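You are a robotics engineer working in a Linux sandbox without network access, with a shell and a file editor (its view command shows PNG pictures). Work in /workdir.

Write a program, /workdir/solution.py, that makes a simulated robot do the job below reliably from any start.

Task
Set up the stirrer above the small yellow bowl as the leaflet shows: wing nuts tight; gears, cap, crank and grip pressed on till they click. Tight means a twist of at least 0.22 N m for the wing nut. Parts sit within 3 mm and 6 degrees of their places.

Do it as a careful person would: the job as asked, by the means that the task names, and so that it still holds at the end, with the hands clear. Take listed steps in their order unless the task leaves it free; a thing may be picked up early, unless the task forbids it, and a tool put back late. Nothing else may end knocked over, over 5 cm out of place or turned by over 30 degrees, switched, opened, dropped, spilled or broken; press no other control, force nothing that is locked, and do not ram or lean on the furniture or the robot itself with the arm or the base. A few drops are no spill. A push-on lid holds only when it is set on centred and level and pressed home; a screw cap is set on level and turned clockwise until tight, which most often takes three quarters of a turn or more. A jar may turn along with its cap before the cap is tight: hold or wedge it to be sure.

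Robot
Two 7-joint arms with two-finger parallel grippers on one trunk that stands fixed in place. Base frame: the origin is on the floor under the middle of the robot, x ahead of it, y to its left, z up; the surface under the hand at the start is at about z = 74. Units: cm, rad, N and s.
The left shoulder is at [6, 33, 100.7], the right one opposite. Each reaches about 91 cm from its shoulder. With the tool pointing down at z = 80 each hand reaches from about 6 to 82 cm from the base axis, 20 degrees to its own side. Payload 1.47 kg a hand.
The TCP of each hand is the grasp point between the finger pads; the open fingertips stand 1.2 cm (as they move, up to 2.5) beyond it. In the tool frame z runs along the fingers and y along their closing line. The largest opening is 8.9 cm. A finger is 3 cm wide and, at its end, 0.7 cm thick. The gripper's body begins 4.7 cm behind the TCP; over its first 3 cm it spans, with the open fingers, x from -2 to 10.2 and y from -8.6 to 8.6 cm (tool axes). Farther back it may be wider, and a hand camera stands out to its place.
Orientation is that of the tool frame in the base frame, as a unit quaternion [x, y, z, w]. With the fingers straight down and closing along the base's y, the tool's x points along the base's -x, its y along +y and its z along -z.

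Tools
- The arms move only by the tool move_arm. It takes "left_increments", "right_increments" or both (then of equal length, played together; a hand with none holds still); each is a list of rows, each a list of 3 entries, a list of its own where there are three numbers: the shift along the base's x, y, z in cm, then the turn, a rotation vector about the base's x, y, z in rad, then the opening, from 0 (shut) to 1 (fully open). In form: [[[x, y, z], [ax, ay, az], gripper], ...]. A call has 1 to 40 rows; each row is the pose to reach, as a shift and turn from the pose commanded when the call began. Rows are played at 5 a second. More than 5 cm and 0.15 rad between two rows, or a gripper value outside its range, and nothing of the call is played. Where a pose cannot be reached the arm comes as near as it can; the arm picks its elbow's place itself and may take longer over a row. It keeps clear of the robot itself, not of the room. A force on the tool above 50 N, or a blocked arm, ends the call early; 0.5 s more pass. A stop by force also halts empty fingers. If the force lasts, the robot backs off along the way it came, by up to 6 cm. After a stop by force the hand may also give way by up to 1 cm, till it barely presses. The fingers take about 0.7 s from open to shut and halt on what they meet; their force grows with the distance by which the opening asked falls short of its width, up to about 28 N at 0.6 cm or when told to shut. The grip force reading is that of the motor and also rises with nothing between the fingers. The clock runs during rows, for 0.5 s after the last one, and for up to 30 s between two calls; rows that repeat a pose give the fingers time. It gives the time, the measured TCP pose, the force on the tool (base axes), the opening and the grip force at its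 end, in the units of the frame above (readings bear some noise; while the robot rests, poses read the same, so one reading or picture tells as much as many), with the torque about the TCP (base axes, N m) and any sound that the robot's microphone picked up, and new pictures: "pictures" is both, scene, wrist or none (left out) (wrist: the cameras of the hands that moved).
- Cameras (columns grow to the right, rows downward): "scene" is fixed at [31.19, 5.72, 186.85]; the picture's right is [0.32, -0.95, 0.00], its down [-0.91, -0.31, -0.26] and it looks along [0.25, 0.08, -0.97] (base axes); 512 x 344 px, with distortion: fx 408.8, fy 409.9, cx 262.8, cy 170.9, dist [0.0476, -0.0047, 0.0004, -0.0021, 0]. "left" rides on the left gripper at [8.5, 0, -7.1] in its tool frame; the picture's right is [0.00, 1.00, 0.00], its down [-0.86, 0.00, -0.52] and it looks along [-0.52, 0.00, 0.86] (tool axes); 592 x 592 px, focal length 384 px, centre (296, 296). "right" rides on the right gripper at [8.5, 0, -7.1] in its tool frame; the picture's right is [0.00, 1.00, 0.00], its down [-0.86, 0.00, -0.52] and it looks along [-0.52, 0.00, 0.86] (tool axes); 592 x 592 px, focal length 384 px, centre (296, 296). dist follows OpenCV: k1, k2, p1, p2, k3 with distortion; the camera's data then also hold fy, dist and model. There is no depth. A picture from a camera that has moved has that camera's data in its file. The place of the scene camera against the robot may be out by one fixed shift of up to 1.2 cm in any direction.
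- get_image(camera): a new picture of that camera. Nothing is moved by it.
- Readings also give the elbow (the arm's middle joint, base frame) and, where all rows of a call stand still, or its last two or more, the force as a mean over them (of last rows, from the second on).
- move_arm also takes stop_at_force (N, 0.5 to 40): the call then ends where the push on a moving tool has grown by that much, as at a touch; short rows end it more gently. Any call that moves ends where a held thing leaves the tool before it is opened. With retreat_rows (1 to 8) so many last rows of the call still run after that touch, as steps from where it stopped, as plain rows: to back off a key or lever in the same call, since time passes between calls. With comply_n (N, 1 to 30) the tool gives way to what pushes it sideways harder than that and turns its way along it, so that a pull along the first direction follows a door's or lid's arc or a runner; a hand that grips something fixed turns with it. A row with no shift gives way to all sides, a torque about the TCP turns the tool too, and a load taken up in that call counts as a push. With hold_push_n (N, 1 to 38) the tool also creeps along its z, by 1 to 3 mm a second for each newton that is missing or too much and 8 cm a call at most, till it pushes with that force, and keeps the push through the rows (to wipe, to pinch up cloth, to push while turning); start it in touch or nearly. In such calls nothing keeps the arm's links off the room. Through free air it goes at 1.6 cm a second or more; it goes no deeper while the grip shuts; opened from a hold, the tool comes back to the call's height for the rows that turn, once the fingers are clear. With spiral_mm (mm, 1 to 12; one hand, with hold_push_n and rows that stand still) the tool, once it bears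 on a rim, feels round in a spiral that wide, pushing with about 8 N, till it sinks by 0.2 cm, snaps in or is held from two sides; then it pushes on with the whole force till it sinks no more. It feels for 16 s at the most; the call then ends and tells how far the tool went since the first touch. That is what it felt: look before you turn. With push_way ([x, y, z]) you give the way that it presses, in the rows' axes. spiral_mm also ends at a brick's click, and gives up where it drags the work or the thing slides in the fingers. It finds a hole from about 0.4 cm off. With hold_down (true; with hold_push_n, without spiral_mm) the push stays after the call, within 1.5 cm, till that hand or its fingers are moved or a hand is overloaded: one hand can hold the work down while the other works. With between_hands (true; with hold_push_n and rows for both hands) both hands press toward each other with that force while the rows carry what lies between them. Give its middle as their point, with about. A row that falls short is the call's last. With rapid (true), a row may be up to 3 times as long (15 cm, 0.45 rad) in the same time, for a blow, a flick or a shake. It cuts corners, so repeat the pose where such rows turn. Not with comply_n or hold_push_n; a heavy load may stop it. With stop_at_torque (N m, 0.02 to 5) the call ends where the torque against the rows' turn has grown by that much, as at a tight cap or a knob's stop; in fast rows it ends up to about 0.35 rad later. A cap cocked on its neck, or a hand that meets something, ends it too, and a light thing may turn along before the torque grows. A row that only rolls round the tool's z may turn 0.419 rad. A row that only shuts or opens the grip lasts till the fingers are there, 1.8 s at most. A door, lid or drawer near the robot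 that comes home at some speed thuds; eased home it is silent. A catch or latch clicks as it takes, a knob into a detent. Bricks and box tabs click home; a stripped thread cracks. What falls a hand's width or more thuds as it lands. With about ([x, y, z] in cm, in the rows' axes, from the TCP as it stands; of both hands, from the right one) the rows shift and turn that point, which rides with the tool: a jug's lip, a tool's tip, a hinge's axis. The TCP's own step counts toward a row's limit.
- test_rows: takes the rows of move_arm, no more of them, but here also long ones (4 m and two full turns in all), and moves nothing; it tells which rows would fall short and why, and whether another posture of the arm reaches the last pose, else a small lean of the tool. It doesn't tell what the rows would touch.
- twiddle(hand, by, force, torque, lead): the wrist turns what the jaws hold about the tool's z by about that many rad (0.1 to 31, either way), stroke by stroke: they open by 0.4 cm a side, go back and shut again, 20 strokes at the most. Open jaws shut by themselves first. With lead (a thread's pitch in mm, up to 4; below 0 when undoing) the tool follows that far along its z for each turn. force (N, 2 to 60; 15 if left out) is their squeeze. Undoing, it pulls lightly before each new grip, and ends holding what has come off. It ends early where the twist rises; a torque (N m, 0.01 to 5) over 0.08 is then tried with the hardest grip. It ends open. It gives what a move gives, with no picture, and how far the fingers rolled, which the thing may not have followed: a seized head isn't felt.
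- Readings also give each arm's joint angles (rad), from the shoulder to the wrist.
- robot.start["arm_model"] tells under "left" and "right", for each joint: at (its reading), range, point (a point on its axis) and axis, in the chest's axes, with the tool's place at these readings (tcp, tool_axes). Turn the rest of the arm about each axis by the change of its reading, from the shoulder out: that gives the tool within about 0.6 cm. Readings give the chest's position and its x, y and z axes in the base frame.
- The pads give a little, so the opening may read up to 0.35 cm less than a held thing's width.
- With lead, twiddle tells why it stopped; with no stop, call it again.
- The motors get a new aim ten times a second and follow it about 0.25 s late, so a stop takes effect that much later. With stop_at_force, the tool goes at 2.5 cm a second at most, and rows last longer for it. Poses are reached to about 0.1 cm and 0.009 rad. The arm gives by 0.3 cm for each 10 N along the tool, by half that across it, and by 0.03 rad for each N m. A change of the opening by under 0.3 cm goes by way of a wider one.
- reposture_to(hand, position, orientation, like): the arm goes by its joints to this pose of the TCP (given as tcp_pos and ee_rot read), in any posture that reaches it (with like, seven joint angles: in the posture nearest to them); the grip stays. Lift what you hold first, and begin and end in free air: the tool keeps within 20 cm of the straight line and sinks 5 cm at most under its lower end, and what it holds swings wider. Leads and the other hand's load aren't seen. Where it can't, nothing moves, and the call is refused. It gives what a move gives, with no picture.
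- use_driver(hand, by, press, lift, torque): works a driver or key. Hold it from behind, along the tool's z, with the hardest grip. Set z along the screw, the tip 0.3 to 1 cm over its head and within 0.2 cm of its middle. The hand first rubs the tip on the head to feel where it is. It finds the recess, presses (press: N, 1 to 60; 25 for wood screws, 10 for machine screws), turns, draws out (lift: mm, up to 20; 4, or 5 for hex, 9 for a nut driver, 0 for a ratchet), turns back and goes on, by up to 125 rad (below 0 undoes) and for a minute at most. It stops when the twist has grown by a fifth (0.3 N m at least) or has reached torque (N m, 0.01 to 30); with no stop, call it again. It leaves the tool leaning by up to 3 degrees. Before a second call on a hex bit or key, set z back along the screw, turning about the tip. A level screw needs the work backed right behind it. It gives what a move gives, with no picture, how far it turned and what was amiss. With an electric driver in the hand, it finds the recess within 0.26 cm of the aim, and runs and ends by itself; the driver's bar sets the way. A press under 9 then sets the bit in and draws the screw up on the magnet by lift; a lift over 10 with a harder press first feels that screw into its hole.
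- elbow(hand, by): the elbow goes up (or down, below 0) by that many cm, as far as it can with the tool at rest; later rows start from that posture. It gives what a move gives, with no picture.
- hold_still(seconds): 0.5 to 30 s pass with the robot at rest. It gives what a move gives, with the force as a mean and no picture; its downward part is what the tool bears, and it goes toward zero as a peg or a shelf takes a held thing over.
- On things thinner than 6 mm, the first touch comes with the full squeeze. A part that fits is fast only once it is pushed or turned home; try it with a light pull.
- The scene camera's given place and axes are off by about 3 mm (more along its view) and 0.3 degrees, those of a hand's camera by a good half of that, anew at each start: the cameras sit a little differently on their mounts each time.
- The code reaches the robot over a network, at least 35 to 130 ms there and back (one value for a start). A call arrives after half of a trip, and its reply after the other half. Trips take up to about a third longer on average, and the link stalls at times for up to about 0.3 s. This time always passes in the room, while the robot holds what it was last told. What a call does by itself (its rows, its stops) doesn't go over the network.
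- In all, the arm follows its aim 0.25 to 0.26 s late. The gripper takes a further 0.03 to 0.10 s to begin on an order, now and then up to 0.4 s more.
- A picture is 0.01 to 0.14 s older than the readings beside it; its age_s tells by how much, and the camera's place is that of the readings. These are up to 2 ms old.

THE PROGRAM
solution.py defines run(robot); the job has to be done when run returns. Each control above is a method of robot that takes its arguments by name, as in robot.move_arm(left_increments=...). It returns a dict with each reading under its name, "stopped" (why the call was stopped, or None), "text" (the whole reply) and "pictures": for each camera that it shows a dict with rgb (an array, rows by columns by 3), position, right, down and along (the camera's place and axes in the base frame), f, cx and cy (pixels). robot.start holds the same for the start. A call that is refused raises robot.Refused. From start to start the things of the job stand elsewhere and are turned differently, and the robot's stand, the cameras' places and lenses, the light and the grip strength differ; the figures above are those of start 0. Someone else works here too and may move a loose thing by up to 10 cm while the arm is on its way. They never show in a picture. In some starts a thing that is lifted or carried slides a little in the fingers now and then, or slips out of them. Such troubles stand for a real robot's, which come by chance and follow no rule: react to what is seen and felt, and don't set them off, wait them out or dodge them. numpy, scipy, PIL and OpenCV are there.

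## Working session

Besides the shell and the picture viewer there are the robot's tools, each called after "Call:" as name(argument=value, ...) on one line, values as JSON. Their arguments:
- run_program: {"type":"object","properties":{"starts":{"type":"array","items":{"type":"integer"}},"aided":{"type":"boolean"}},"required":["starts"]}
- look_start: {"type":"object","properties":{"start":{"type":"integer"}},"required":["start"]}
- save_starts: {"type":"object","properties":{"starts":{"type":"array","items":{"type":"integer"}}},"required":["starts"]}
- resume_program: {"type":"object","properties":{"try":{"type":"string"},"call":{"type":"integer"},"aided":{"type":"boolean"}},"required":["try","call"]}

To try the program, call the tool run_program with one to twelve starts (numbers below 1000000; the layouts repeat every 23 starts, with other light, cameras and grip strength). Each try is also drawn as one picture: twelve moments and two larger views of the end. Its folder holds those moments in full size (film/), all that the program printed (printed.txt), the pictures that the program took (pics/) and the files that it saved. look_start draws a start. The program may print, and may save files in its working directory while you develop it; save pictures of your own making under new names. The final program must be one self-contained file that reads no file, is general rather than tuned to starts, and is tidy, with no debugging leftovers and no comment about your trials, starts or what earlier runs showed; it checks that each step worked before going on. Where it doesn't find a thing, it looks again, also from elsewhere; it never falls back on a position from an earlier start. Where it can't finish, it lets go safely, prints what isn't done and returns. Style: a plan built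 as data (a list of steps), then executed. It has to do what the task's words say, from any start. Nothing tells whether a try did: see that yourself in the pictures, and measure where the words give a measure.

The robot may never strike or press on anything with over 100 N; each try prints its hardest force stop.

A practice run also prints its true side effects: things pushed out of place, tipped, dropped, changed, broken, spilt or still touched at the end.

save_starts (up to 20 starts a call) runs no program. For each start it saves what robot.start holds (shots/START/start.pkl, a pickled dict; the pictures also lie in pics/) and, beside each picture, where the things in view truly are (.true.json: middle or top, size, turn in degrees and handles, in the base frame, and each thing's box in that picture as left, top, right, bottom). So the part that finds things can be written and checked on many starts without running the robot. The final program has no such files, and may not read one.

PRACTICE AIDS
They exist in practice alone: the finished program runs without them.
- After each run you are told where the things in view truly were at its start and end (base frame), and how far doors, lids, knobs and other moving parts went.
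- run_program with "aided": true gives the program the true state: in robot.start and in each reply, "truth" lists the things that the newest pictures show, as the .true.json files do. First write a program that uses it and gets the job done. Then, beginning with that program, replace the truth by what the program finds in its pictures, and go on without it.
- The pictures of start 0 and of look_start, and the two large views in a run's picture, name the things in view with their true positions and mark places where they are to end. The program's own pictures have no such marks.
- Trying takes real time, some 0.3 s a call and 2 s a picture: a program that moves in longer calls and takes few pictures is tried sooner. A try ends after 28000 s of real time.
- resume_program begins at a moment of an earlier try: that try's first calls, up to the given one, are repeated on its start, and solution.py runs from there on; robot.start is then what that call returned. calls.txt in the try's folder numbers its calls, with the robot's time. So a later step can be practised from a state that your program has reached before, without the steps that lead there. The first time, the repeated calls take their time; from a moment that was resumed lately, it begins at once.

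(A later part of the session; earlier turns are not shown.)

```bash
cd /workdir; cat src/30_sight.py
```

```text
# ---------------------------------------------------------------- sight

def edge_field(rgb):
    """The directions of a picture's edges, as vectors at twice their angle; a clear edge has length 1."""
    logs = np.log(rgb + 20)
    gx, gy = (cv2.Sobel(logs, -1, *order) / 8 for order in ((1, 0), (0, 1)))
    tensor = np.dstack([(gx * gx - gy * gy).sum(-1), 2 * (gx * gy).sum(-1)])
    return tensor / (np.linalg.norm(tensor, axis=-1, keepdims=True) + 0.008)


class View:
    """One picture of a hand's camera."""

    def __init__(self, picture, arm):
        self.arm, self.width = arm, round(arm.width, 1)
        self.rgb = np.asarray(picture["rgb"], np.float32)
        self.focal, self.middle = picture["f"], np.array([picture["cx"], picture["cy"]]) - 0.5
        axes = Rotation.from_matrix(np.array([picture[k] for k in ("right", "down", "along")]).T)
        self.given = frame(picture["position"] - arm.camera_offset, axes.as_matrix())
        self.tool = self.given @ inverse(MOUNT)

    @property
    def pose(self):
        return self.given @ self.arm.camera_error

    def project(self, points):
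        local = apply(inverse(self.pose), points)
        return local[..., :2] / np.maximum(local[..., 2:], 0.5) * self.focal + self.middle

    def on_level(self, pixels, height):
        """Where the rays through some pixels meet a level plane."""
        flat = (np.asarray(pixels, float) - self.middle) / self.focal
        rays = np.concatenate([flat, np.ones_like(flat[..., :1])], -1) @ self.pose[:3, :3].T
        return self.pose[:3, 3] + rays * (height - self.pose[2, 3]) / np.minimum(rays[..., 2:], -1e-3)

    def sample(self, image, pixels):
        pixels = np.asarray(pixels, np.float32)
        return cv2.remap(image, pixels[..., 0], pixels[..., 1], cv2.INTER_LINEAR, borderMode=cv2.BORDER_REPLICATE)

    def hulls(self, pose, solids):
        return [cv2.convexHull((16 * self.project(apply(pose, solid.points))).astype(np.int32)) for solid in solids]

    def cover(self, pose, solids, grow=0):
        """The pixels that some solids cover."""
        mask = np.zeros(self.rgb.shape[:2], np.uint8)
        for hull in self.hulls(pose, solids):
            cv2.fillConvexPoly(mask, hull, 1, shift=4)
        return cv2.dilate(mask, np.ones((2 * grow + 1,) * 2, np.uint8))

    def unblocked(self):
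        """The pixels that the hand leaves free."""
        mask = 1 - self.cover(self.tool, finger_solids(self.width), 5)
        mask[-22:] = 0
        return mask

    def colours(self):
        """Masks of the colours, judged against the table's wood."""
        logs = np.log(cv2.GaussianBlur(self.rgb, (0, 0), 0.7) + 4)
        red, blue, light = logs[..., 0] - logs[..., 1], logs[..., 2] - logs[..., 1], logs[..., 1]
        wood = (red > 0.12) & (red < 0.4) & (blue < -0.2) & (blue > -0.55) & (light > 3.8)
        if wood.mean() > 0.15:
            self.arm.tint = np.median(red[wood]), np.median(blue[wood])
        red, blue = red - self.arm.tint[0], blue - self.arm.tint[1]
        light = light - (np.median(light[wood]) if wood.mean() > 0.03 else np.log(self.rgb.mean()))
        masks = {"black": (red < 0.02) & (red > -0.3) & ((light < -0.3) & (blue > 0.15) | (light < -0.75)),
                 "grey": (red < -0.07) & (red > -0.3) & (blue > 0.11) & (light > -0.6),
                 "white": (red < -0.05) & (red > -0.3) & (blue > 0.07) & (light > -0.25),
                 "blue": (red < -0.3) & (blue > 0.45),
                 "orange": (red > 0.2) & (blue < -0.07) & (light > -1.2) & (blue < 0.3 - 0.6 * red),
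                 "red": (red > 0.36) & (blue > -0.15),
                 "wood": (np.abs(red) < 0.1) & (np.abs(blue) < 0.11) & (light > -0.6)}
        return {name: mask.astype(np.uint8) & self.unblocked for name, mask in masks.items()}

    def glitter(self):
        """How strong the fine contrast is, as on thin bright metal, from 0 to 1."""
        light = np.log(self.rgb.mean(-1) + 20)
        detail = np.abs(cv2.GaussianBlur(light, (0, 0), 0.8) - cv2.medianBlur(cv2.medianBlur(light, 5), 5))
        return np.clip(cv2.GaussianBlur(detail, (0, 0), 2) / 0.08, 0, 1) * self.unblocked

    def edges(self):
        return cv2.GaussianBlur(edge_field(self.rgb) * self.unblocked[..., None], (0, 0), 1.5)

    def shows(self, points, others=(), margin=0.12):
        """Which points lie in the picture and behind neither the fingers nor other things."""
        pixels = self.project(points)
        seen = ((pixels > 6) & (pixels < np.array(self.rgb.shape[1::-1]) - 7)).all(-1)
        blockers = [(self.tool, finger_solids(self.width))]
        if len(others) and seen.any():
            eye, middle = self.pose[:3, 3], points.mean(0)
            aside = np.linalg.norm(np.cross([other.heart - eye for other in others], unit(middle - eye)), axis=1)
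            aside -= np.linalg.norm(points - middle, axis=1).max() + margin
            blockers += [(other.pose, other.shape.solids + other.shape.wires)
                         for other, distance in zip(others, aside) if distance < other.shape.radius]
        for pose, solids in blockers:
            back = inverse(pose)
            eye, local = apply(back, self.pose[:3, 3]), apply(back, points)
            for solid in solids:
                seen &= ~solid.hides(eye, local, margin)
        return seen


def outline(thing, view, others=()):
    """Points along the visible edges of a thing, and the outward directions there in the picture."""
    eye = apply(inverse(thing.pose), view.pose[:3, 3])
    loops = [(solid.points, solid) for solid in thing.shape.solids]
    loops += [(rim, None) for rim in thing.shape.rims if unit(eye - rim[0])[2] * (1 if rim[0, 2] else -1) > 0.25]
    points, normals = [], []
    for loop, own in loops:
        pixels = view.project(apply(thing.pose, loop))
        order = cv2.convexHull(pixels.astype(np.float32), returnPoints=False).ravel()
        order = np.r_[order, order[0]]
        sides = np.diff(pixels[order], axis=0)
        ends = np.r_[0, np.cumsum(np.linalg.norm(sides, axis=1) + 1e-9)]
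        along = np.arange(0.5, ends[-1], max(2.5, ends[-1] / 150))
        side = np.searchsorted(ends, along) - 1
        share = ((along - ends[side]) / np.diff(ends)[side])[:, None]
        local = loop[order[side]] * (1 - share) + loop[order[side + 1]] * share
        free = np.ones(len(local), bool)
        if thing.shape.mouth is not None and not own:
            radius, _, height = thing.shape.mouth[0]
            crossing = local + (eye - local) * (height - local[:, 2:]) / (eye[2] - local[:, 2:])
            free = np.linalg.norm(crossing[:, :2], axis=1) < radius
        else:
            for solid in thing.shape.solids + thing.shape.wires:
                if solid is not own:
                    free &= ~solid.hides(eye, local, 0.02 if own else -0.03)
        points.append(local[free])
        normals.append((sides[side, ::-1] * (1, -1) / np.diff(ends)[side, None])[free])
    points, normals = apply(thing.pose, np.vstack(points)), np.vstack(normals)
    seen = view.shows(points, [other for other in others if other is not thing])
    return points[seen], normals[seen]


def edge_offsets(view, pixels, normals, reach):
    """How far along each normal the clearest edge lies, and how clear it is (0 to 1)."""
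    steps = np.arange(-reach - 1, reach + 1.01, 0.5)
    line = pixels[:, None] + normals[:, None] * steps[:, None]
    across = normals[:, None, ::-1] * (0.8, -0.8)
    profile = sum(view.sample(view.rgb, line + k * across) for k in (-1, 0, 1)) / 3
    level = (profile[:, 2:] + profile[:, :-2]).mean(-1) / 2
    strength = np.linalg.norm(profile[:, 2:] - profile[:, :-2], axis=-1) / np.sqrt(level.mean(1, keepdims=True) + 20)
    peaks = (strength[:, 1:-1] >= strength[:, 2:]) & (strength[:, 1:-1] >= strength[:, :-2])
    liking = peaks * strength[:, 1:-1] / (1 + (steps[2:-2] / reach) ** 2)
    rows, best = np.arange(len(pixels)), liking.argmax(1) + 1
    low, top, high = (strength[rows, best + k] for k in (-1, 0, 1))
    offsets = steps[best + 1] + 0.25 * np.clip((high - low) / (2 * top - low - high + 1e-6), -1, 1)
    return offsets, np.clip(top - 0.4, 0, 1.5) / 1.5 * peaks[rows, best - 1]


def finger_outline(view):
    """Points along the straight edges of the wide open fingers, and their normals in the picture."""
    points, normals = [], []
    for edge, side in itertools.product(FINGER_EDGES, (1, -1)):
        ends = apply(view.tool, edge * (1, side, 1))
        line = np.linspace(*ends, 3 + int(2 * np.linalg.norm(edge[1] - edge[0])))
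        points.append(line)
        normals += [unit(np.diff(view.project(ends), axis=0)[0])[::-1] * (1, -1)] * len(line)
    return np.vstack(points), np.array(normals)


def edge_equations(points, normals, view, reach):
    """How far edges are missed, the weights of that, and its slopes by a point's place and the camera's pose."""
    if len(points) < 6:
        return np.zeros(0), np.zeros(0), np.zeros((0, 3)), np.zeros((0, 6))
    offsets, clarity = edge_offsets(view, view.project(points), normals, reach)
    local = apply(inverse(view.pose), points)
    slope = np.c_[normals, -(normals * local[:, :2]).sum(1) / local[:, 2]] * view.focal / local[:, 2:]
    weights = clarity / (1 + (offsets / (0.4 * reach)) ** 2) ** 2
    return offsets, weights, slope @ view.pose[:3, :3].T, -np.c_[slope, np.cross(local, slope)]


def stiffness(spreads, axes=np.eye(3), lever=np.zeros(3)):
    """The weight of a prior on a pose, from its spreads (cm and rad) along and about axes through a point."""
    local = np.kron(np.eye(2), axes.T) @ np.block([[np.eye(3), np.cross(lever, np.eye(3))], [np.zeros((3, 3)), np.eye(3)]])
    return local.T @ np.diag(1 / np.square(spreads)) @ local


FLAT = stiffness((3, 3, 0.01, 0.002, 0.002, 0.5))
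PROPPED = stiffness((3, 3, 0.5, 0.15, 0.15, 0.5))
SURE = 0.42             # a match that leaves no doubt
CAMERA = stiffness((0.15, 0.15, 0.15, 0.003, 0.003, 0.003))


def fit(things, views, others=(), reaches=(5, 4, 3, 2, 2), priors=None, arms=()):
    """Moves things, and the cameras of the given arms on their mounts, till the edges in the views agree."""
    priors = [FLAT] * len(things) if priors is None else priors
    origins = [thing.pose for thing in things]
    size = 6 * (len(things) + len(arms))
    for reach in reaches:
        matrix, vector = np.zeros((size, size)), np.zeros(size)
        drifts = [difference(thing.pose, origin) for thing, origin in zip(things, origins)]
        drifts += [difference(arm.camera_error, np.eye(4)) for arm in arms]
        for k, (prior, drift) in enumerate(zip(priors + [CAMERA] * len(arms), drifts)):
            matrix[6 * k:6 * k + 6, 6 * k:6 * k + 6], vector[6 * k:6 * k + 6] = prior, -prior @ drift
        for view in views:
            mount = 6 * (len(things) + arms.index(view.arm)) + np.arange(6) if view.arm in arms else None
            terms = []
            for k, thing in enumerate(things):
                points, normals = outline(thing, view, others)
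                offsets, weights, by_place, by_camera = edge_equations(points, normals, view, reach)
                slopes = np.c_[by_place, np.cross(points[:len(offsets)] - thing.pose[:3, 3], by_place)]
                terms.append((6 * k + np.arange(6), slopes, offsets, weights) if mount is None else
                             (np.r_[6 * k + np.arange(6), mount], np.c_[slopes, by_camera], offsets, weights))
            if mount is not None and view.width > FULL_WIDTH - 0.1:
                offsets, weights, _, by_camera = edge_equations(*finger_outline(view), view, reach)
                terms.append((mount, by_camera, offsets, 0.5 * weights))
            for columns, slopes, offsets, weights in terms:
                matrix[np.ix_(columns, columns)] += slopes.T @ (slopes * weights[:, None])
                vector[columns] += slopes.T @ (weights * offsets)
        steps = np.linalg.solve(matrix, vector).reshape(-1, 6)
        for thing, step in zip(things, steps):
            thing.pose = moved(thing.pose, step)
        for arm, step in zip(arms, steps[len(things):]):
            arm.camera_error = moved(arm.camera_error, step)


def edge_match(things, views, others=()):
    """The share of the outlines of some things that the views bear out."""
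    weights = np.concatenate([[]] + [edge_equations(*outline(thing, view, others), view, 3)[1]
                                     for thing in things for view in views])
    return weights.sum() / (len(weights) + 10)


def moves_about(point, ways, *amounts):
    """All moves made up of some amounts along some ways; a way is a shift and a turn about the point."""
    steps = np.array(list(itertools.product(*amounts))) @ np.array(ways)
    moves = np.tile(np.eye(4), (len(steps), 1, 1))
    moves[:, :3, :3] = Rotation.from_rotvec(steps[:, 3:]).as_matrix()
    moves[:, :3, 3] = steps[:, :3] + point - moves[:, :3, :3] @ point
    return moves


def edge_scores(thing, view, others, moves):
    """How much of a thing's outline lies along a view's edges after each of some small moves, and its pixels then."""
    points, normals = outline(thing, view, others)
    pixels = view.project(points @ np.swapaxes(moves[:, :3, :3], 1, 2) + moves[:, None, :3, 3])
    if not len(points):
        return np.zeros(len(moves)), pixels
    doubled = np.c_[normals[:, 0] ** 2 - normals[:, 1] ** 2, 2 * normals.prod(1)]
    return (view.sample(view.edges, pixels) * doubled).sum((1, 2)), pixels


def silhouette(thing, view):
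    """A window of the picture round a thing's coloured pieces, and the pixels in it that they cover."""
    hulls = view.hulls(thing.pose, thing.shape.solids[:thing.shape.painted])
    pixels, size = np.vstack(hulls)[:, 0] // 16, np.array(view.unblocked.shape[::-1])
    low = np.clip(pixels.min(0) - 8, 0, size - 1)
    high = np.clip(pixels.max(0) + 9, low + 1, size)
    window = np.s_[low[1]:high[1], low[0]:high[0]]
    inside = np.zeros((high - low)[::-1], np.uint8)
    for hull in hulls:
        cv2.fillConvexPoly(inside, (hull - 16 * low).astype(np.int32), 1, shift=4)
    return window, inside & view.unblocked[window]


def colour_match(thing, view):
    """How well a thing's silhouette and its colour's patch cover each other."""
    window, inside = silhouette(thing, view)
    patch = view.colours[thing.shape.colour][window] & cv2.dilate(inside, np.ones((11, 11), np.uint8))
    return np.count_nonzero(inside & patch) / (np.count_nonzero(inside | patch) + 5)


def likeness(thing, view):
    """A coarse match: the colour, and for a beater the glitter of its wires."""
    merit = colour_match(thing, view)
    if thing.shape.colour and thing.shape.wires:
        line = np.outer(np.r_[-10.5:-2:0.4, 2:4.5:0.4], Z)
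        merit *= 0.5 + 0.6 * view.sample(view.glitter, view.project(apply(thing.pose, line))[None]).mean()
    return merit


def settle(thing, views):
    """Shifts and tips a thing that may lie propped up for as long as its coarse match grows."""
    best = sum(likeness(thing, view) for view in views)
    across = np.cross(Z, thing.pose[:3, 2] + 0.1 * thing.pose[:3, 0])
    ways = np.vstack([np.eye(6)[:3], np.r_[0, 0, 0, 0.15 * Z], np.r_[0, 0, 0, 0.15 * unit(across)]])
    for size in (0.6, 0.6, 0.3, 0.3, 0.15):
        for way, sign in itertools.product(ways if len(views) > 1 else ways[[0, 1, 3]], (1, -1)):
            trial = Thing(thing.shape, moved(thing.pose, sign * size * way))
            merit = sum(likeness(trial, view) for view in views)
            if merit > best + 0.002 and apply(trial.pose, thing.shape.points)[:, 2].min() > TABLE - 0.3:
                best, thing.pose = merit, trial.pose


def showing(thing, views, others=()):
    """The views in which the middle of a thing is not hidden."""
    others = [other for other in others if other is not thing]
    return [view for view in views if view.shows(thing.heart[None], others)[0]]


def match(thing, views, others=()):
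    """How sure it is that a thing is where it is thought to be, from 0 to 1."""
    edges = edge_match([thing], views, others)
    if not thing.shape.colour:
        return edges
    patches = sorted(colour_match(thing, view) for view in views)
    trust = 0.25 if thing.shape is NUT else 0.5     # bright metal mirrors what is round it
    return edges ** (1 - trust) * np.mean(patches[len(patches) // 3:]) ** trust if patches else 0.0


def resting(shape, rest, yaw, xy=(0, 0), level=TABLE):
    """The pose of a thing that lies in one of its ways, with its middle over a point."""
    pose = turn(Z * yaw) @ turn(Y * rest[0]) @ turn(X * rest[1])
    pose[:2, 3] = xy - apply(pose, shape.heart)[:2]
    pose[2, 3] = level - apply(pose, shape.points)[:, 2].min()
    return pose


def find_large(shape, views, middle, span, others=(), yaws=None):
    """Finds a large thing within a span about a point by the level edges on its first solid."""
    scale, top = 3, shape.solids[0].points[:, 2].max()
    half = int(np.abs(shape.solids[0].points[:, :2]).max() * 1.45 * scale)
    xs, ys = (c + np.arange(-s * scale - half, s * scale + half + 1) / scale for c, s in zip(middle, span))
    grid = np.stack([*np.meshgrid(xs, ys), np.full((len(ys), len(xs)), TABLE + top)], -1)
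    edges, count = 0, 0.5
    for view in views:
        pixels = view.project(grid)
        free = np.pad(view.unblocked[2:-2, 2:-2], 2)
        for other in others:
            free &= 1 - view.cover(other.pose, other.shape.solids + other.shape.wires, 3)
        seen = view.sample(free, pixels)[..., None]
        edges = edges + seen * edge_field(view.sample(cv2.GaussianBlur(view.rgb, (0, 0), 1), pixels))
        count = count + seen
    edges = cv2.GaussianBlur((edges / count).astype(np.float32), (0, 0), 0.8)
    points, normals = [], []
    for loop in [shape.solids[0].points] + [rim for rim in shape.rims if abs(rim[0, 2] - top) < 0.6]:
        loop = cv2.convexHull(loop[:, :2].astype(np.float32))[:, 0]
        for a, b in zip(loop, np.roll(loop, -1, 0)):
            line = np.linspace(a, b, int(np.linalg.norm(b - a) * scale) + 1, endpoint=False)
            points += list(line)
            normals += [math.atan2(*(b - a)[::-1]) + QUARTER] * len(line)
    found = []
    for yaw in np.arange(0, shape.period + 0.01, 0.04) if yaws is None else yaws:
        column, row = (np.array(points) @ turn(Z * yaw)[:2, :2].T * scale + half).round().astype(int).T
        template = np.zeros((2 * half + 1, 2 * half + 1, 2), np.float32)
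        template[row, column] = np.c_[np.cos(2 * (np.array(normals) + yaw)), np.sin(2 * (np.array(normals) + yaw))]
        _, best, _, (column, row) = cv2.minMaxLoc(cv2.matchTemplate(edges, template, cv2.TM_CCORR))
        found.append((best, xs[column + half], ys[row + half], yaw))
    _, x, y, yaw = max(found)
    thing = Thing(shape, shift(x, y, TABLE) @ turn(Z * yaw))
    fit([thing], views, others, (8, 6, 4, 3, 2))
    return thing


def yaws_for(shape, rest):
    """The turns about the plumb line that have to be tried for a thing that lies in one of its ways."""
    period = shape.period if not any(np.sin(rest).round(2)) else 2 * np.pi
    return np.arange(0, period + 0.01, min(0.6 / shape.radius + 0.03, 0.3))


def among(spots, point, margin):
    """Whether a point lies over one of some spots."""
    return np.abs(spots - point)[:, :2].max(1).min() < margin


def patch_guesses(shapes, view, others, spots):
    """Things on the table that would explain the patches of their colour in a view, each with its merit."""
    mask = view.colours[shapes[0].colour].copy()
    if shapes[0].colour in ("grey", "white"):
        for other in others:
            if other.shape in (BASE, BRIDGE, LEAFLET):
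                mask &= 1 - view.cover(other.pose, other.shape.solids, 2)
    mask = cv2.morphologyEx(mask, cv2.MORPH_CLOSE, np.ones((3, 3), np.uint8))
    if shapes[0] is not NUT:
        mask = cv2.morphologyEx(mask, cv2.MORPH_OPEN, np.ones((5, 5), np.uint8))
    _, _, stats, centres = cv2.connectedComponentsWithStats(mask)
    for area, centre in zip(stats[1:, cv2.CC_STAT_AREA], centres[1:]):
        spot = view.on_level(centre, TABLE + 1)
        size = area * (np.linalg.norm(spot - view.pose[:3, 3]) / view.focal) ** 2
        if not 0.6 < size < 45 or not among(spots, spot, 1.5):
            continue
        for shape in shapes:
            for rest in shape.rests:
                things = [centred(Thing(shape, resting(shape, rest, yaw)), view, centre) for yaw in yaws_for(shape, rest)]
                merit, thing = max(((likeness(thing, view), thing) for thing in things), key=lambda guess: guess[0])
                if merit > (0.2 if shape is NUT else 0.4):
                    yield merit, thing


def coloured_spots(shape, rest, views, others, spots):
    """Spots over which the views show the colour of a thing that may lie there: the likeliest, well apart."""
    hearts = spots + Z * (Thing(shape, resting(shape, rest, 0)).heart[2] - TABLE)
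    shares, counts = np.zeros(len(spots)), np.full(len(spots), 0.3)
    patches = [view.sample(cv2.GaussianBlur(1.0 * view.colours[shape.colour], (0, 0), 3.5),
                           np.resize(view.project(hearts), (len(spots) // 100 + 1, 100, 2))).ravel()[:len(spots)]
               for view in views]
    some = np.flatnonzero(np.max(patches, axis=0) > 0.3)
    for view, patch in zip(views, patches):
        seen = some[view.shows(hearts[some], others)]
        shares[seen], counts[seen] = shares[seen] + patch[seen], counts[seen] + 1
    votes = shares / counts
    while votes.max() > (0.22 if shape is NUT else 0.4):
        spot = spots[votes.argmax()]
        votes[np.abs(spots - spot).max(1) < 1.2] = 0
        yield spot


def edge_guesses(shape, views, others, spots):
    """Things that would explain the edges round the spots with their colour, each with its merit."""
    span = np.linspace(-1, 1, 11)
    moves = moves_about(np.zeros(3), np.eye(6)[:2], span, span)
    for rest in shape.rests:
        guesses = []
        for spot in itertools.islice(coloured_spots(shape, rest, views, others, spots), 150):
            things = [Thing(shape, resting(shape, rest, yaw, spot[:2], spot[2])) for yaw in yaws_for(shape, rest)]
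            near = sorted(showing(things[0], views, others), key=lambda view: np.linalg.norm(view.pose[:3, 3] - spot))
            scores = np.zeros((len(things), len(moves)))
            for row, thing in zip(scores, things):
                sums, pixels = zip(*[edge_scores(thing, view, (), moves) for view in near[:3]]) if near else ((), ())
                row += sum(sums) / (sum(some.shape[1] for some in pixels) + 20)
            k, move = np.unravel_index(scores.argmax(), scores.shape)
            guesses.append((scores.max(), Thing(shape, moves[move] @ things[k].pose)))
        yield from sorted(guesses, key=lambda guess: -guess[0])[:8]


def centred(thing, view, pixel):
    """Shifts a thing on its level till the middle of its silhouette falls on a pixel."""
    height = thing.heart[2]
    spot = view.on_level(pixel, height)
    thing.pose = frame(spot - thing.heart) @ thing.pose
    (rows, columns), inside = silhouette(thing, view)
    if inside.any():
        middle = np.mean(np.nonzero(inside), axis=1)[::-1] + (columns.start, rows.start)
        thing.pose = frame(spot - view.on_level(middle, height)) @ thing.pose
    return thing


def reversed_thing(thing):
    """The thing turned end for end about its middle."""
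    return Thing(thing.shape, frame(thing.heart) @ turn(Z * np.pi) @ frame(-thing.heart) @ thing.pose)


def judged(thing, views, others, prior=FLAT):
    """Fits a thing to the views that show it, and notes how well they agree."""
    views = showing(thing, views, others)
    fit([thing], views, others, (7, 5, 3, 2), [prior])
    thing.merit = match(thing, views, others) * len(views) / (len(views) + 0.2)
    return thing


def refined(guesses, views, others):
    """Fits of the best guesses, as they lie flat and, if they are long and that is poor, as they may lean."""
    tried = []
    for _, guess in sorted(guesses, key=lambda guess: -guess[0]):
        shape, axis, seen = guess.shape, guess.pose[:3, 2], showing(guess, views, others)
        if sum(other.shape is shape and np.linalg.norm(guess.heart - other.heart) < 0.8 and axis @ other.pose[:3, 2] > 0.95
               for other in tried) >= 2:
            continue
        tried.append(guess)
        flat = judged(Thing(shape, guess.pose), seen, others)
        yield flat
        if shape is CLAMP or abs(axis[2]) < 0.5 and shape in (CAP, GRIP):
            yield judged(reversed_thing(guess), seen, others)
        if len(seen) > 1 and flat.merit < SURE and shape in (RED, WHITE, CRANK, PILLAR):
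            leaning = Thing(shape, guess.pose)
            settle(leaning, seen)
            judged(leaning, seen, others, PROPPED).merit -= 0.1 if leaning.cloud[:, 2].min() > TABLE - 0.3 else 1
            yield leaning


def draped(thing, others):
    """The thing as it would lie on the low things under it."""
    ground = np.vstack([(0, 0, TABLE)] + [other.cloud for other in others])
    ground, cloud = ground[ground[:, 2] < TABLE + 2.5], thing.cloud
    gaps, nearest = cKDTree(ground[:, :2]).query(cloud[:, :2], 12)
    sunk = np.where(gaps < 0.4, ground[nearest, 2], TABLE).max(1) - cloud[:, 2]
    level = thing.pose[:3, 2] * (1, 1, 0)
    tips = np.linspace(-0.3, 0.3, 41) * (np.linalg.norm(level) > 0.9 and thing.shape.radius > 3)
    lifts = (sunk - np.outer(tips, (cloud - cloud.mean(0)) @ level)).max(1)
    change = frame(cloud.mean(0) + Z * lifts.min()) @ turn(np.cross(level, Z) * tips[lifts.argmin()]) @ frame(-cloud.mean(0))
    return Thing(thing.shape, change @ thing.pose)


def chosen(candidates, wanted, others, least):
    """The best of some candidates that stay clear of each other, as far as they are wanted."""
    found, taken, missing = [], [thing for thing in others if thing.shape in LOOSE], list(wanted)
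    for thing in sorted(candidates, key=lambda thing: -thing.merit):
        if thing.merit > least and not any(overlap(thing, other) for other in taken):
            taken.append(thing)
            if thing.shape in missing:
                missing.remove(thing.shape)
                found.append(thing)
    return found, missing


def find_small(wanted, views, others, spots):
    """Finds as many things of each shape as the wanted list names, as far as the views show them on some spots."""
    candidates = []
    for colour in {shape.colour for shape in wanted}:
        shapes = [shape for shape in LOOSE if shape.colour == colour]
        candidates += refined([guess for view in views for guess in patch_guesses(shapes, view, others, spots)], views, others)
    sure, missing = chosen([thing for thing in candidates if among(spots, thing.heart, 0.3)], wanted, others, SURE)
    for shape in set(missing):
        candidates += refined(edge_guesses(shape, views, others + sure, spots), views, others)
    found = chosen([thing for thing in candidates if among(spots, thing.heart, 0.8)], wanted, others, 0.3)[0]
    for k, thing in enumerate(found):
        rest = others + found[:k] + found[k + 1:]
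        lifted = draped(thing, rest)
        if lifted.cloud[:, 2].mean() > thing.cloud[:, 2].mean() + 0.2:
            found[k] = max(judged(thing, views, rest), judged(lifted, views, rest), key=lambda seen: seen.merit)
    return found


def overlap(one, other):
    """Whether the middle of either thing lies within the other."""
    return any(solid.distance(apply(inverse(a.pose), b.heart)) < 0.4
               for a, b in ((one, other), (other, one)) for solid in a.shape.solids + a.shape.wires)
```

```bash
cd /workdir; cat src/40_arm.py src/50_room.py
```

```text
# ---------------------------------------------------------------- the arms

DOWN = frame(rotation=np.diag([-1.0, 1.0, -1.0]))
STILL = [np.zeros(6)]
PARKED = np.array([30, 60, TABLE + 34])     # the left hand's place of rest; the right one's is opposite


def pointing(yaw, pitch=0.0):
    """The tool down, pitched away from its camera, and turned; at yaw 0 the camera is on the -x side."""
    return turn(Z * yaw) @ turn(-Y * pitch) @ DOWN


class Trouble(Exception):
    """A step did not go as planned; it may be tried again."""


class Chain:
    """An arm's kinematics, for many postures at once."""

    def __init__(self, start, name):
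        model = start["arm_model"][name]
        axes, origin = np.array(start["chest axes"]).T, np.array(start["chest position"])
        self.zero, self.limits = np.array(model["at"]), np.array(model["range"])
        self.points = np.array(model["point"]) @ axes.T + origin
        self.axes = np.array([unit(axes @ axis) for axis in model["axis"]])
        self.points[6] += self.axes[6] * (self.axes[6] @ (self.points[5] - self.points[6]))
        self.tool = frame(axes @ model["tcp"] + origin, axes @ np.array(model["tool_axes"]).T)
        self.roll_sense = np.sign(self.axes[6] @ self.tool[:3, 2])
        self.cross = [np.cross(np.eye(3), axis) for axis in self.axes]
        self.side = np.sign(self.points[0, 1])

    def elbow_room(self, joint_points):
        """How much nearer the elbow and the wrist might come to the other arm as it rests, seen from above."""
        shoulder, hand = self.points[0, :2] * (1, -1), PARKED[:2] * (1, -self.side)
        points = joint_points[..., 3:, :2] - shoulder
        along = np.clip(points @ (hand - shoulder) / np.sum((hand - shoulder) ** 2), 0, 1)
        return np.linalg.norm(points - along[..., None] * (hand - shoulder), axis=-1).min(-1) - 21

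    def forward(self, joints):
        """Tool poses, and the place and axis of each joint."""
        rotation, offset = np.tile(np.eye(3), (len(joints), 1, 1)), np.zeros((len(joints), 3))
        points, axes = [], []
        for point, axis, cross, angle in zip(self.points, self.axes, self.cross, (joints - self.zero).T):
            points.append(rotation @ point + offset)
            axes.append(rotation @ axis)
            angle = angle[:, None, None]
            rotation = rotation @ (np.eye(3) + np.sin(angle) * cross + (1 - np.cos(angle)) * (cross @ cross))
            offset = points[-1] - rotation @ point
        poses = np.tile(np.eye(4), (len(joints), 1, 1))
        poses[:, :3, :3], poses[:, :3, 3] = rotation, offset
        return poses @ self.tool, np.stack(points, 1), np.stack(axes, 1)

    def solve(self, poses, near=None):
        """Joint angles for tool poses (elbow up, or near given angles), and which poses are in reach."""
        poses = np.reshape(poses, (-1, 4, 4))
        rest = np.tile([0, 0.1, 0, 1.9, 0, 1.3, 0], (len(poses), 1))
        wrist = poses[:, :3, 3] - 24.7 * poses[:, :3, 2] - self.points[0]
        rest[:, 0] = np.arctan2(wrist[:, 1], wrist[:, 0]) * self.axes[0, 2]
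        if near is None:
            joints = rest.copy()
            left = np.swapaxes(self.forward(joints)[0][:, :3, :3], 1, 2) @ poses[:, :3, :3]
            joints[:, 6] = self.roll_sense * np.arctan2(left[:, 1, 0] - left[:, 0, 1], left[:, 0, 0] + left[:, 1, 1])
        else:
            joints = np.array(np.broadcast_to(near, rest.shape))
        for count in range(32 if near is None else 16):
            now, points, axes = self.forward(joints)
            spin = Rotation.from_matrix(poses[:, :3, :3] @ np.swapaxes(now[:, :3, :3], 1, 2)).as_rotvec()
            miss = np.c_[(poses - now)[:, :3, 3] / 30, spin]
            columns = np.concatenate([np.cross(axes, now[:, None, :3, 3] - points) / 30, axes], 2)
            jacobian = np.swapaxes(columns, 1, 2)
            step = (rest - joints) * (0.1, 0, 0.4, 0, 0.15, 0, 0) * (near is None and count < 22)
            wanted = miss[..., None] - jacobian @ step[..., None]
            step += (columns @ np.linalg.solve(jacobian @ columns + 1e-3 * np.eye(6), wanted))[..., 0]
            joints += step / np.maximum(1, np.abs(step).max(1, keepdims=True) / 0.35)
            joints[:, :6] = np.clip(joints[:, :6], self.limits[:6, 0] + 0.1, self.limits[:6, 1] - 0.1)
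            joints[:, [3, 5]] = np.maximum(joints[:, [3, 5]], (0.6, 0.25))
        if near is None:
            joints[:, 6] = wrap(joints[:, 6])
        within = (np.linalg.norm(miss, axis=1) < 2e-3) & (np.abs(joints[:, 6]) < self.limits[6, 1] - 0.12)
        return joints, within & (self.elbow_room(points) > 3)


class Arm:
    """One arm with its hand and camera: its readings and its plain moves."""

    def __init__(self, robot, name):
        self.robot, self.name = robot, name
        self.chain = Chain(robot.start, name)
        self.camera_error, self.camera_offset, self.tint = np.eye(4), np.zeros(3), (0.2, -0.33)
        self.held, self.grasp = None, None
        self.shunned, self.snapped = [], False
        self.note(robot.start)
        self.opening = self.width
        self.camera_offset = View(robot.start["pictures"][name], self).tool[:3, 3] - self.pose[:3, 3]

    def note(self, reply):
        reading = {key[len(self.name) + 1:]: value for key, value in reply.items() if key.startswith(self.name)}
        self.pose = frame(reading["tcp_pos"], Rotation.from_quat(reading["ee_rot"]).as_matrix())
        self.commanded = self.pose
        self.joints, self.width = np.array(reading["joint angles"]), reading["gripper_width"]
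        self.force = np.array(reading.get("mean force", reading["ft_force"]))
        self.torque = np.array(reading["wrist_torque"])
        self.stopped = reply["stopped"]
        self.snapped |= any(sound in reply["text"].partition("heard:")[2] for sound in ("snap", "click"))
        if self.held:
            self.held.pose = self.pose @ inverse(self.grasp)

    def play(self, steps, opening=None, **options):
        """Plays rows, each a shift and a turn from the commanded pose, with one opening in cm or one for each."""
        openings = np.broadcast_to(self.opening if opening is None else opening, len(steps))
        self.opening, last = openings[-1], moved(self.commanded, steps[-1])
        rows = [[step[:3].tolist(), step[3:].tolist(), float(min(width / FULL_WIDTH, 1))]
                for step, width in zip(steps, openings)]
        self.note(self.robot.move_arm(**{self.name + "_increments": rows}, **options))
        miss = (last - self.pose)[:3, 3]
        if not self.stopped:    # the motors move in steps, so most of a small miss does not last
            self.commanded = frame(0.65 * miss * (np.abs(miss) < 0.2)) @ self.pose

    def follow(self, poses, opening=None, **options):
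        self.play([difference(pose, self.commanded) for pose in poses], opening, **options)

    def glide(self, goal, pace=3.0, opening=None, rest=1, **options):
        """Goes straight to a pose, by at most pace cm a row, easing in and out."""
        step = difference(goal, self.commanded)
        count = int(min(36, max(np.linalg.norm(step[:3]) / pace, np.linalg.norm(step[3:]) / 0.1))) + 1
        shares = np.arange(1, count + 1) / count
        shares -= 0.4 * np.sin(2 * np.pi * shares) / (2 * np.pi)
        self.play(np.outer(np.r_[shares, np.ones(rest)], step), opening, **options)

    def aim(self, goal, **options):
        """Goes to a pose and takes up what is left of the way."""
        self.glide(goal, **options)
        for _ in range(2):
            if not self.stopped and np.linalg.norm(difference(goal, self.pose) * (1, 1, 0.5, 12, 12, 12)) > 0.12:
                self.glide(goal)

    def set_width(self, width):
        self.play(STILL, width)

    def sweep(self, postures):
        """Takes the tool, at an even and moderate speed, along the path that it has in some postures."""
        poses = self.chain.forward(postures)[0]
        steps = np.array([difference(new, old) for old, new in zip(poses, poses[1:])]).reshape(-1, 2, 3)
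        ends = np.r_[0, np.cumsum((np.linalg.norm(steps, axis=2) / (4.2, 0.125)).max(1) + 1e-6)]
        calls = int(ends[-1] / 36) + 1
        rows = np.arange(int(ends[-1] / calls) + 3)
        shares = np.cumsum(np.minimum(np.minimum(rows + 1, len(rows) - rows), 3))
        for call in range(calls):
            along = (call + shares / shares[-1]) * ends[-1] / calls
            poses = self.chain.forward(np.array([np.interp(along, ends, angles) for angles in postures.T]).T)[0]
            self.follow(poses)
            self.check_way()
            if not self.is_at(poses[-1]):
                return

    def swing(self, goal, joints):
        """Goes to a pose by the joints, or else along the tool's path on that way."""
        orientation = Rotation.from_matrix(goal[:3, :3]).as_quat()
        try:
            self.note(self.robot.reposture_to(hand=self.name, position=goal[:3, 3].tolist(),
                                              orientation=orientation.tolist(), like=joints.tolist()))
        except self.robot.Refused:
            self.sweep(np.linspace(self.joints, joints, 30))
        self.check_way()

    def is_at(self, goal):
        return alike(goal, self.pose, 1.2)

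    @property
    def slipped(self):
        return bool(self.held) and (self.width < 0.25 or "left the tool" in (self.stopped or ""))

    def check_way(self):
        """Raises Trouble if the last move was stopped or the load is gone."""
        if self.slipped:
            raise Trouble(f"the {self.held.shape.name} slipped out")
        if self.stopped:
            raise Trouble(f"the {self.name} arm was stopped: {self.stopped}")

    def picture(self):
        return View(self.robot.get_image(camera=self.name)["pictures"][self.name], self)


# ---------------------------------------------------------------- the room

def hand_solids(width):
    return finger_solids(round(width, 1)) + HAND_BODY


class Obstacles:
    """The table and the surfaces of some things."""

    def __init__(self, things):
        self.cloud = np.vstack([np.zeros((0, 3))] + [thing.cloud for thing in things])

    def gap(self, pose, solids, limit=3.0):
        """How far some solids at a pose stay off, up to a limit."""
        points = np.vstack([solid.points for solid in solids])
        local = apply(inverse(pose), self.cloud)
        local = local[((local > points.min(0) - limit) & (local < points.max(0) + limit)).all(1)]
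        least = min(limit, apply(pose, points)[:, 2].min() - TABLE)
        for solid in solids:
            near = local[((local - solid.centre) ** 2).sum(1) < (solid.radius + least) ** 2]
            least = solid.distance(near).min(initial=least)
        return least

    def link_gap(self, joint_points):
        """How far the forearm and the wrist stay off."""
        least = joint_points[3:, 2].min() - TABLE
        for a, b in ((joint_points[3], joint_points[4]), (joint_points[4], joint_points[6])):
            near = self.cloud[self.cloud[:, 2] > min(a[2], b[2]) - 12] - a
            along = np.clip(near @ (b - a) / ((b - a) @ (b - a)), 0, 1)
            least = np.linalg.norm(near - np.outer(along, b - a), axis=1).min(initial=least)
        return least - 6.5


TABLE_GRID = corners(np.arange(14, 116, 0.5), np.arange(-90, 120, 0.5), (TABLE,)).reshape(204, 420, 3)


def raised(pose, height):
    return shift(z=height) @ pose


class Room:
    """The two arms, what is known of the things on the table, and the ways between them."""

    def __init__(self, robot):
        self.robot = robot
        self.left, self.right = self.arms = [Arm(robot, name) for name in ("left", "right")]
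        self.things, self.base, self.leaflet = [], None, None
        self.wood_votes, self.borders = np.zeros(TABLE_GRID.shape[:2]), None
        self.feet = [Thing(POST, shift(*arm.chain.points[0][:2], TABLE)) for arm in self.arms]
        self.active, self.phantoms = self.right, []

    def obstacles(self, *without):
        held = [arm.held for arm in self.arms]
        return Obstacles(thing for thing in self.things + self.feet if thing not in without and thing not in held)

    def gaps(self, arm, postures, obstacles):
        """How far the arm, its hand and its load stay off in each posture."""
        poses, points, _ = arm.chain.forward(postures)
        for pose, joint_points in zip(poses, points):
            gap = min(obstacles.gap(pose, hand_solids(arm.width)), obstacles.link_gap(joint_points),
                      arm.chain.elbow_room(joint_points))
            if arm.held:
                shape = arm.held.shape
                gap = min(gap, obstacles.gap(pose @ inverse(arm.grasp), shape.solids + shape.wires))
            yield gap

    def overhead(self, arm, pose, joints, level):
        """A pose at a level above another, drawn toward the shoulder if need be, with its joints."""
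        height = max(level - pose[2, 3], 0)
        if height < 1:
            return pose, joints
        inward = unit((arm.chain.points[0] - pose[:3, 3]) * (1, 1, 0))
        poses = [frame(height * (Z + share * inward)) @ pose for share in (0, 0.4, 0.8, 1.2)]
        postures, within = arm.chain.solve(poses, near=joints)
        return (poses[within.argmax()], postures[within.argmax()]) if within.any() else (pose, joints)

    def travel(self, arm, goal, joints):
        """Takes the hand to a pose, over whatever stands in the way."""
        self.use(arm)
        obstacles = self.obstacles()
        wanted, ways = min(2.5, *self.gaps(arm, np.array([arm.joints, joints]), obstacles)), []
        for level in min(arm.pose[2, 3], goal[2, 3]) + np.arange(0, 40, 4):
            start, first = self.overhead(arm, arm.pose, arm.joints, level)
            end, last = self.overhead(arm, goal, joints, level)
            count = int(np.abs(last - first)[:6].sum() * 20 + abs(last - first)[6] * 4) + 2
            legs = np.linspace(arm.joints, first, 6), np.linspace(first, last, count), np.linspace(last, joints, 6)
            up, across, down = (min(self.gaps(arm, leg, obstacles)) for leg in legs)
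            ways.append((min(min(up, down) - wanted + 0.5, across - 2.8), start, end, legs))
            if ways[-1][0] >= 0:
                break
        spare, start, end, legs = max(ways, key=lambda way: way[0])
        if spare < -2:
            raise Trouble("there is no clear way")
        if arm.held:
            arm.sweep(np.vstack(legs))
            if not arm.is_at(goal):
                arm.swing(goal, joints)
        else:
            if start is not arm.pose:
                arm.glide(start, rest=0)
                arm.check_way()
            arm.swing(end, legs[1][-1])
            if end is not goal:
                arm.glide(goal)
                arm.check_way()
        if not arm.is_at(goal):
            raise Trouble(f"the {arm.name} arm falls short")

    def use(self, arm):
        """Makes room for an arm by parking the other."""
        previous, self.active = self.active, arm
        if previous is not arm:
            self.active = previous
            self.park(previous)
            self.active = arm

    def park(self, arm):
        pose = frame(PARKED * (1, arm.chain.side, 1)) @ pointing(np.pi + 0.8 * arm.chain.side)
        self.travel(arm, pose, arm.chain.solve(pose)[0][0])

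    def look(self, arm, target, distance, yaw=None, pitch=-0.4, floor=TABLE):
        """A picture of a point from about that far, if the arm can take one."""
        options = list(itertools.product(np.arange(12) * np.pi / 6, (-0.5, -0.3, -0.1, 0.1), (0, 4, 8)))
        poses = [frame(target) @ pointing(y, p) @ frame(-MOUNT[:3, 3] - MOUNT[:3, 2] * (distance + more))
                 for y, p, more in options]
        postures, within = arm.chain.solve(poses)
        costs = [(0.3 * abs(joints[6] - arm.joints[6]) if yaw is None else abs(wrap(y - yaw)))
                 + 3 * abs(p - pitch) + 0.05 * more for (y, p, more), joints in zip(options, postures)]
        obstacles = self.obstacles()
        for k in np.argsort(costs):
            if within[k] and poses[k][2, 3] >= floor and min(self.gaps(arm, postures[[k]], obstacles)) > 2.9:
                self.travel(arm, poses[k], postures[k])
                return arm.picture()
        return None

    def nearest_arm(self, point):
        return min(self.arms, key=lambda arm: np.linalg.norm(arm.chain.points[0] - point))

    def chart_table(self, views):
        """Adds what some views show of the table's wood, and outlines the table anew."""
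        for view in views:
            votes = np.pad((2.0 * view.colours["wood"] - view.unblocked)[2:-2, 2:-2], 2)
            self.wood_votes += view.sample(votes, view.project(TABLE_GRID))
        wood = cv2.morphologyEx((self.wood_votes > 0).astype(np.uint8), cv2.MORPH_OPEN, np.ones((5, 5), np.uint8))
        _, labels = cv2.connectedComponents(wood, connectivity=4)
        near = np.bincount(labels[np.linalg.norm(TABLE_GRID - self.base.pose[:3, 3], axis=-1) < 28])
        table = np.isin(labels, np.flatnonzero(near > 0.2 * near[1:].max())) & (labels > 0)
        self.borders = ConvexHull(TABLE_GRID[table][:, :2]).equations

    def spots(self):
        """Where a loose part may lie: on the table, but not behind the leaflet's face, or on a flat thing."""
        spots = TABLE_GRID.reshape(-1, 3)
        ahead, aside, _ = apply(inverse(self.leaflet.pose), spots).T
        spots = [spots[(inset(spots, self.borders) > 0.3) & ((ahead < 0) | (np.abs(aside) > 21))]]
        for thing in self.things:
            if thing.shape.floor:
                length, width, height = thing.shape.floor
                spots.append(apply(thing.pose, corners(np.arange(-length, length, 0.5), np.arange(-width, width, 0.5), (height,))))
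        spots = np.vstack(spots)
        for phantom in self.phantoms:
            spots = spots[np.linalg.norm((spots - phantom)[:, :2], axis=1) > 2.5]
        return spots

    def find_base(self):
        """Looks for the stirrer's base from high up, at one part of the table after another; returns the view of it."""
        for x, y in (55, 20), (55, -15), (55, 50), (70, 20):
            view = self.look(self.left if y > 0 else self.right, (x, y, TABLE), 48, 0.5, -0.3, TABLE + 30)
            self.base = view and find_large(BASE, [view], (x, y), (25, 25))
            self.trace(f"base {edge_match([self.base], [view]):.2f}")
            if view and edge_match([self.base], [view]) > 0.25:
                return view
        raise Trouble("the base is not in sight")

    def survey(self):
        """Looks over the table, and finds the things on it and the cameras' errors."""
        for arm in self.arms:
            arm.glide(raised(arm.pose, TABLE + 36 - arm.pose[2, 3]), rest=0)
        self.things = []
        views, self.things = [self.find_base()], [self.base]
        middle = self.base.pose[:3, 3]
        for x, y, yaw, pitch in SURVEY:
            arm = self.left if y > 0 else self.right
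            views.append(self.look(arm, middle + (x, y, 0), 40, yaw, pitch, TABLE + 30))
        views = [view for view in views if view]
        fit([], views, (), (16, 12, 8, 5, 3, 2), arms=self.arms)
        fit([self.base], views, (), (8, 5, 4, 3, 2, 2))
        if self.base.pose[1, 0] < 0:
            self.base.pose = self.base.pose @ turn(Z * np.pi)
        for shape, offset, span, yaws in LARGE:
            self.things.append(find_large(shape, views, middle[:2] + offset, span, self.things, yaws))
        self.leaflet = self.things[1]
        self.chart_table(views)
        wanted = [shape for shape in LOOSE for _ in range(shape.count)]
        self.things += find_small(wanted, views, self.things, self.spots())
        fit(self.things, views, self.things, (4, 3, 2, 2), arms=self.arms)
        self.trace("survey", views)
        return True

    def two_looks(self, spot):
        """Pictures of a spot from two sides."""
        for arm in self.active, self.nearest_arm(spot):
            first = np.linalg.norm(arm.chain.points[0] - spot) < 80 and self.look(arm, spot, 32, floor=TABLE + 20)
            if first:
                second = self.look(arm, spot, 32, yaw_of(arm.pose @ DOWN) + 1.6, floor=TABLE + 20)
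                return [first, second] if second else [first]
        return []

    def find_near(self, shape, spot):
        """Looks for a thing round a spot; returns it, or None."""
        views = self.two_looks(np.r_[spot[:2], TABLE])
        self.trace("search", views)
        if not views:
            return None
        self.chart_table(views)
        if shape.colour:
            return next(iter(find_small([shape], views, self.things, self.spots())), None)
        thing = find_large(shape, views, spot[:2], (16, 16), self.things)
        thing.merit = match(thing, views, self.things)
        return thing if thing.merit > 0.3 else None

    def search(self, shape, spots):
        """Looks for a missing thing round one spot after another, till it is sure of it."""
        best = None
        for spot in spots:
            thing = self.find_near(shape, spot)
            if thing and (not best or thing.merit > best.merit):
                best = thing
            if best and best.merit > SURE:
                break
        self.things += [best] if best else []
        return best

    def search_table(self, shape):
        side = -1 if shape in (BOWL, WHITE, RED) else 1
        self.search(shape, [self.base.pose[:3, 3] + (x, side * y, 0) for x, y in SEARCH])


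SEARCH = ((-10, -25), (15, -25), (15, -50), (-10, -50), (-16, 0), (14, 4), (15, 30), (-10, 30), (5, 52))
SURVEY = ((-12, 2, QUARTER, -0.3), (12, 10, np.pi, -0.5), (14, 38, np.pi, -0.5), (-10, 36, -QUARTER, -0.3),
          (-14, -44, -QUARTER, -0.3), (12, -44, np.pi, -0.5), (12, -18, np.pi, -0.5), (-14, -18, QUARTER, -0.3))
LARGE = ((LEAFLET, (18, 0), (14, 14), np.arange(-0.2, 0.21, 0.02)), (BOWL, (-8, 30), (25, 30), None),
         (BRIDGE, (0, 0), (35, 25), None), (RACK, (5, 30), (16, 16), None), (STRIP, (0, -32), (16, 16), None))
```

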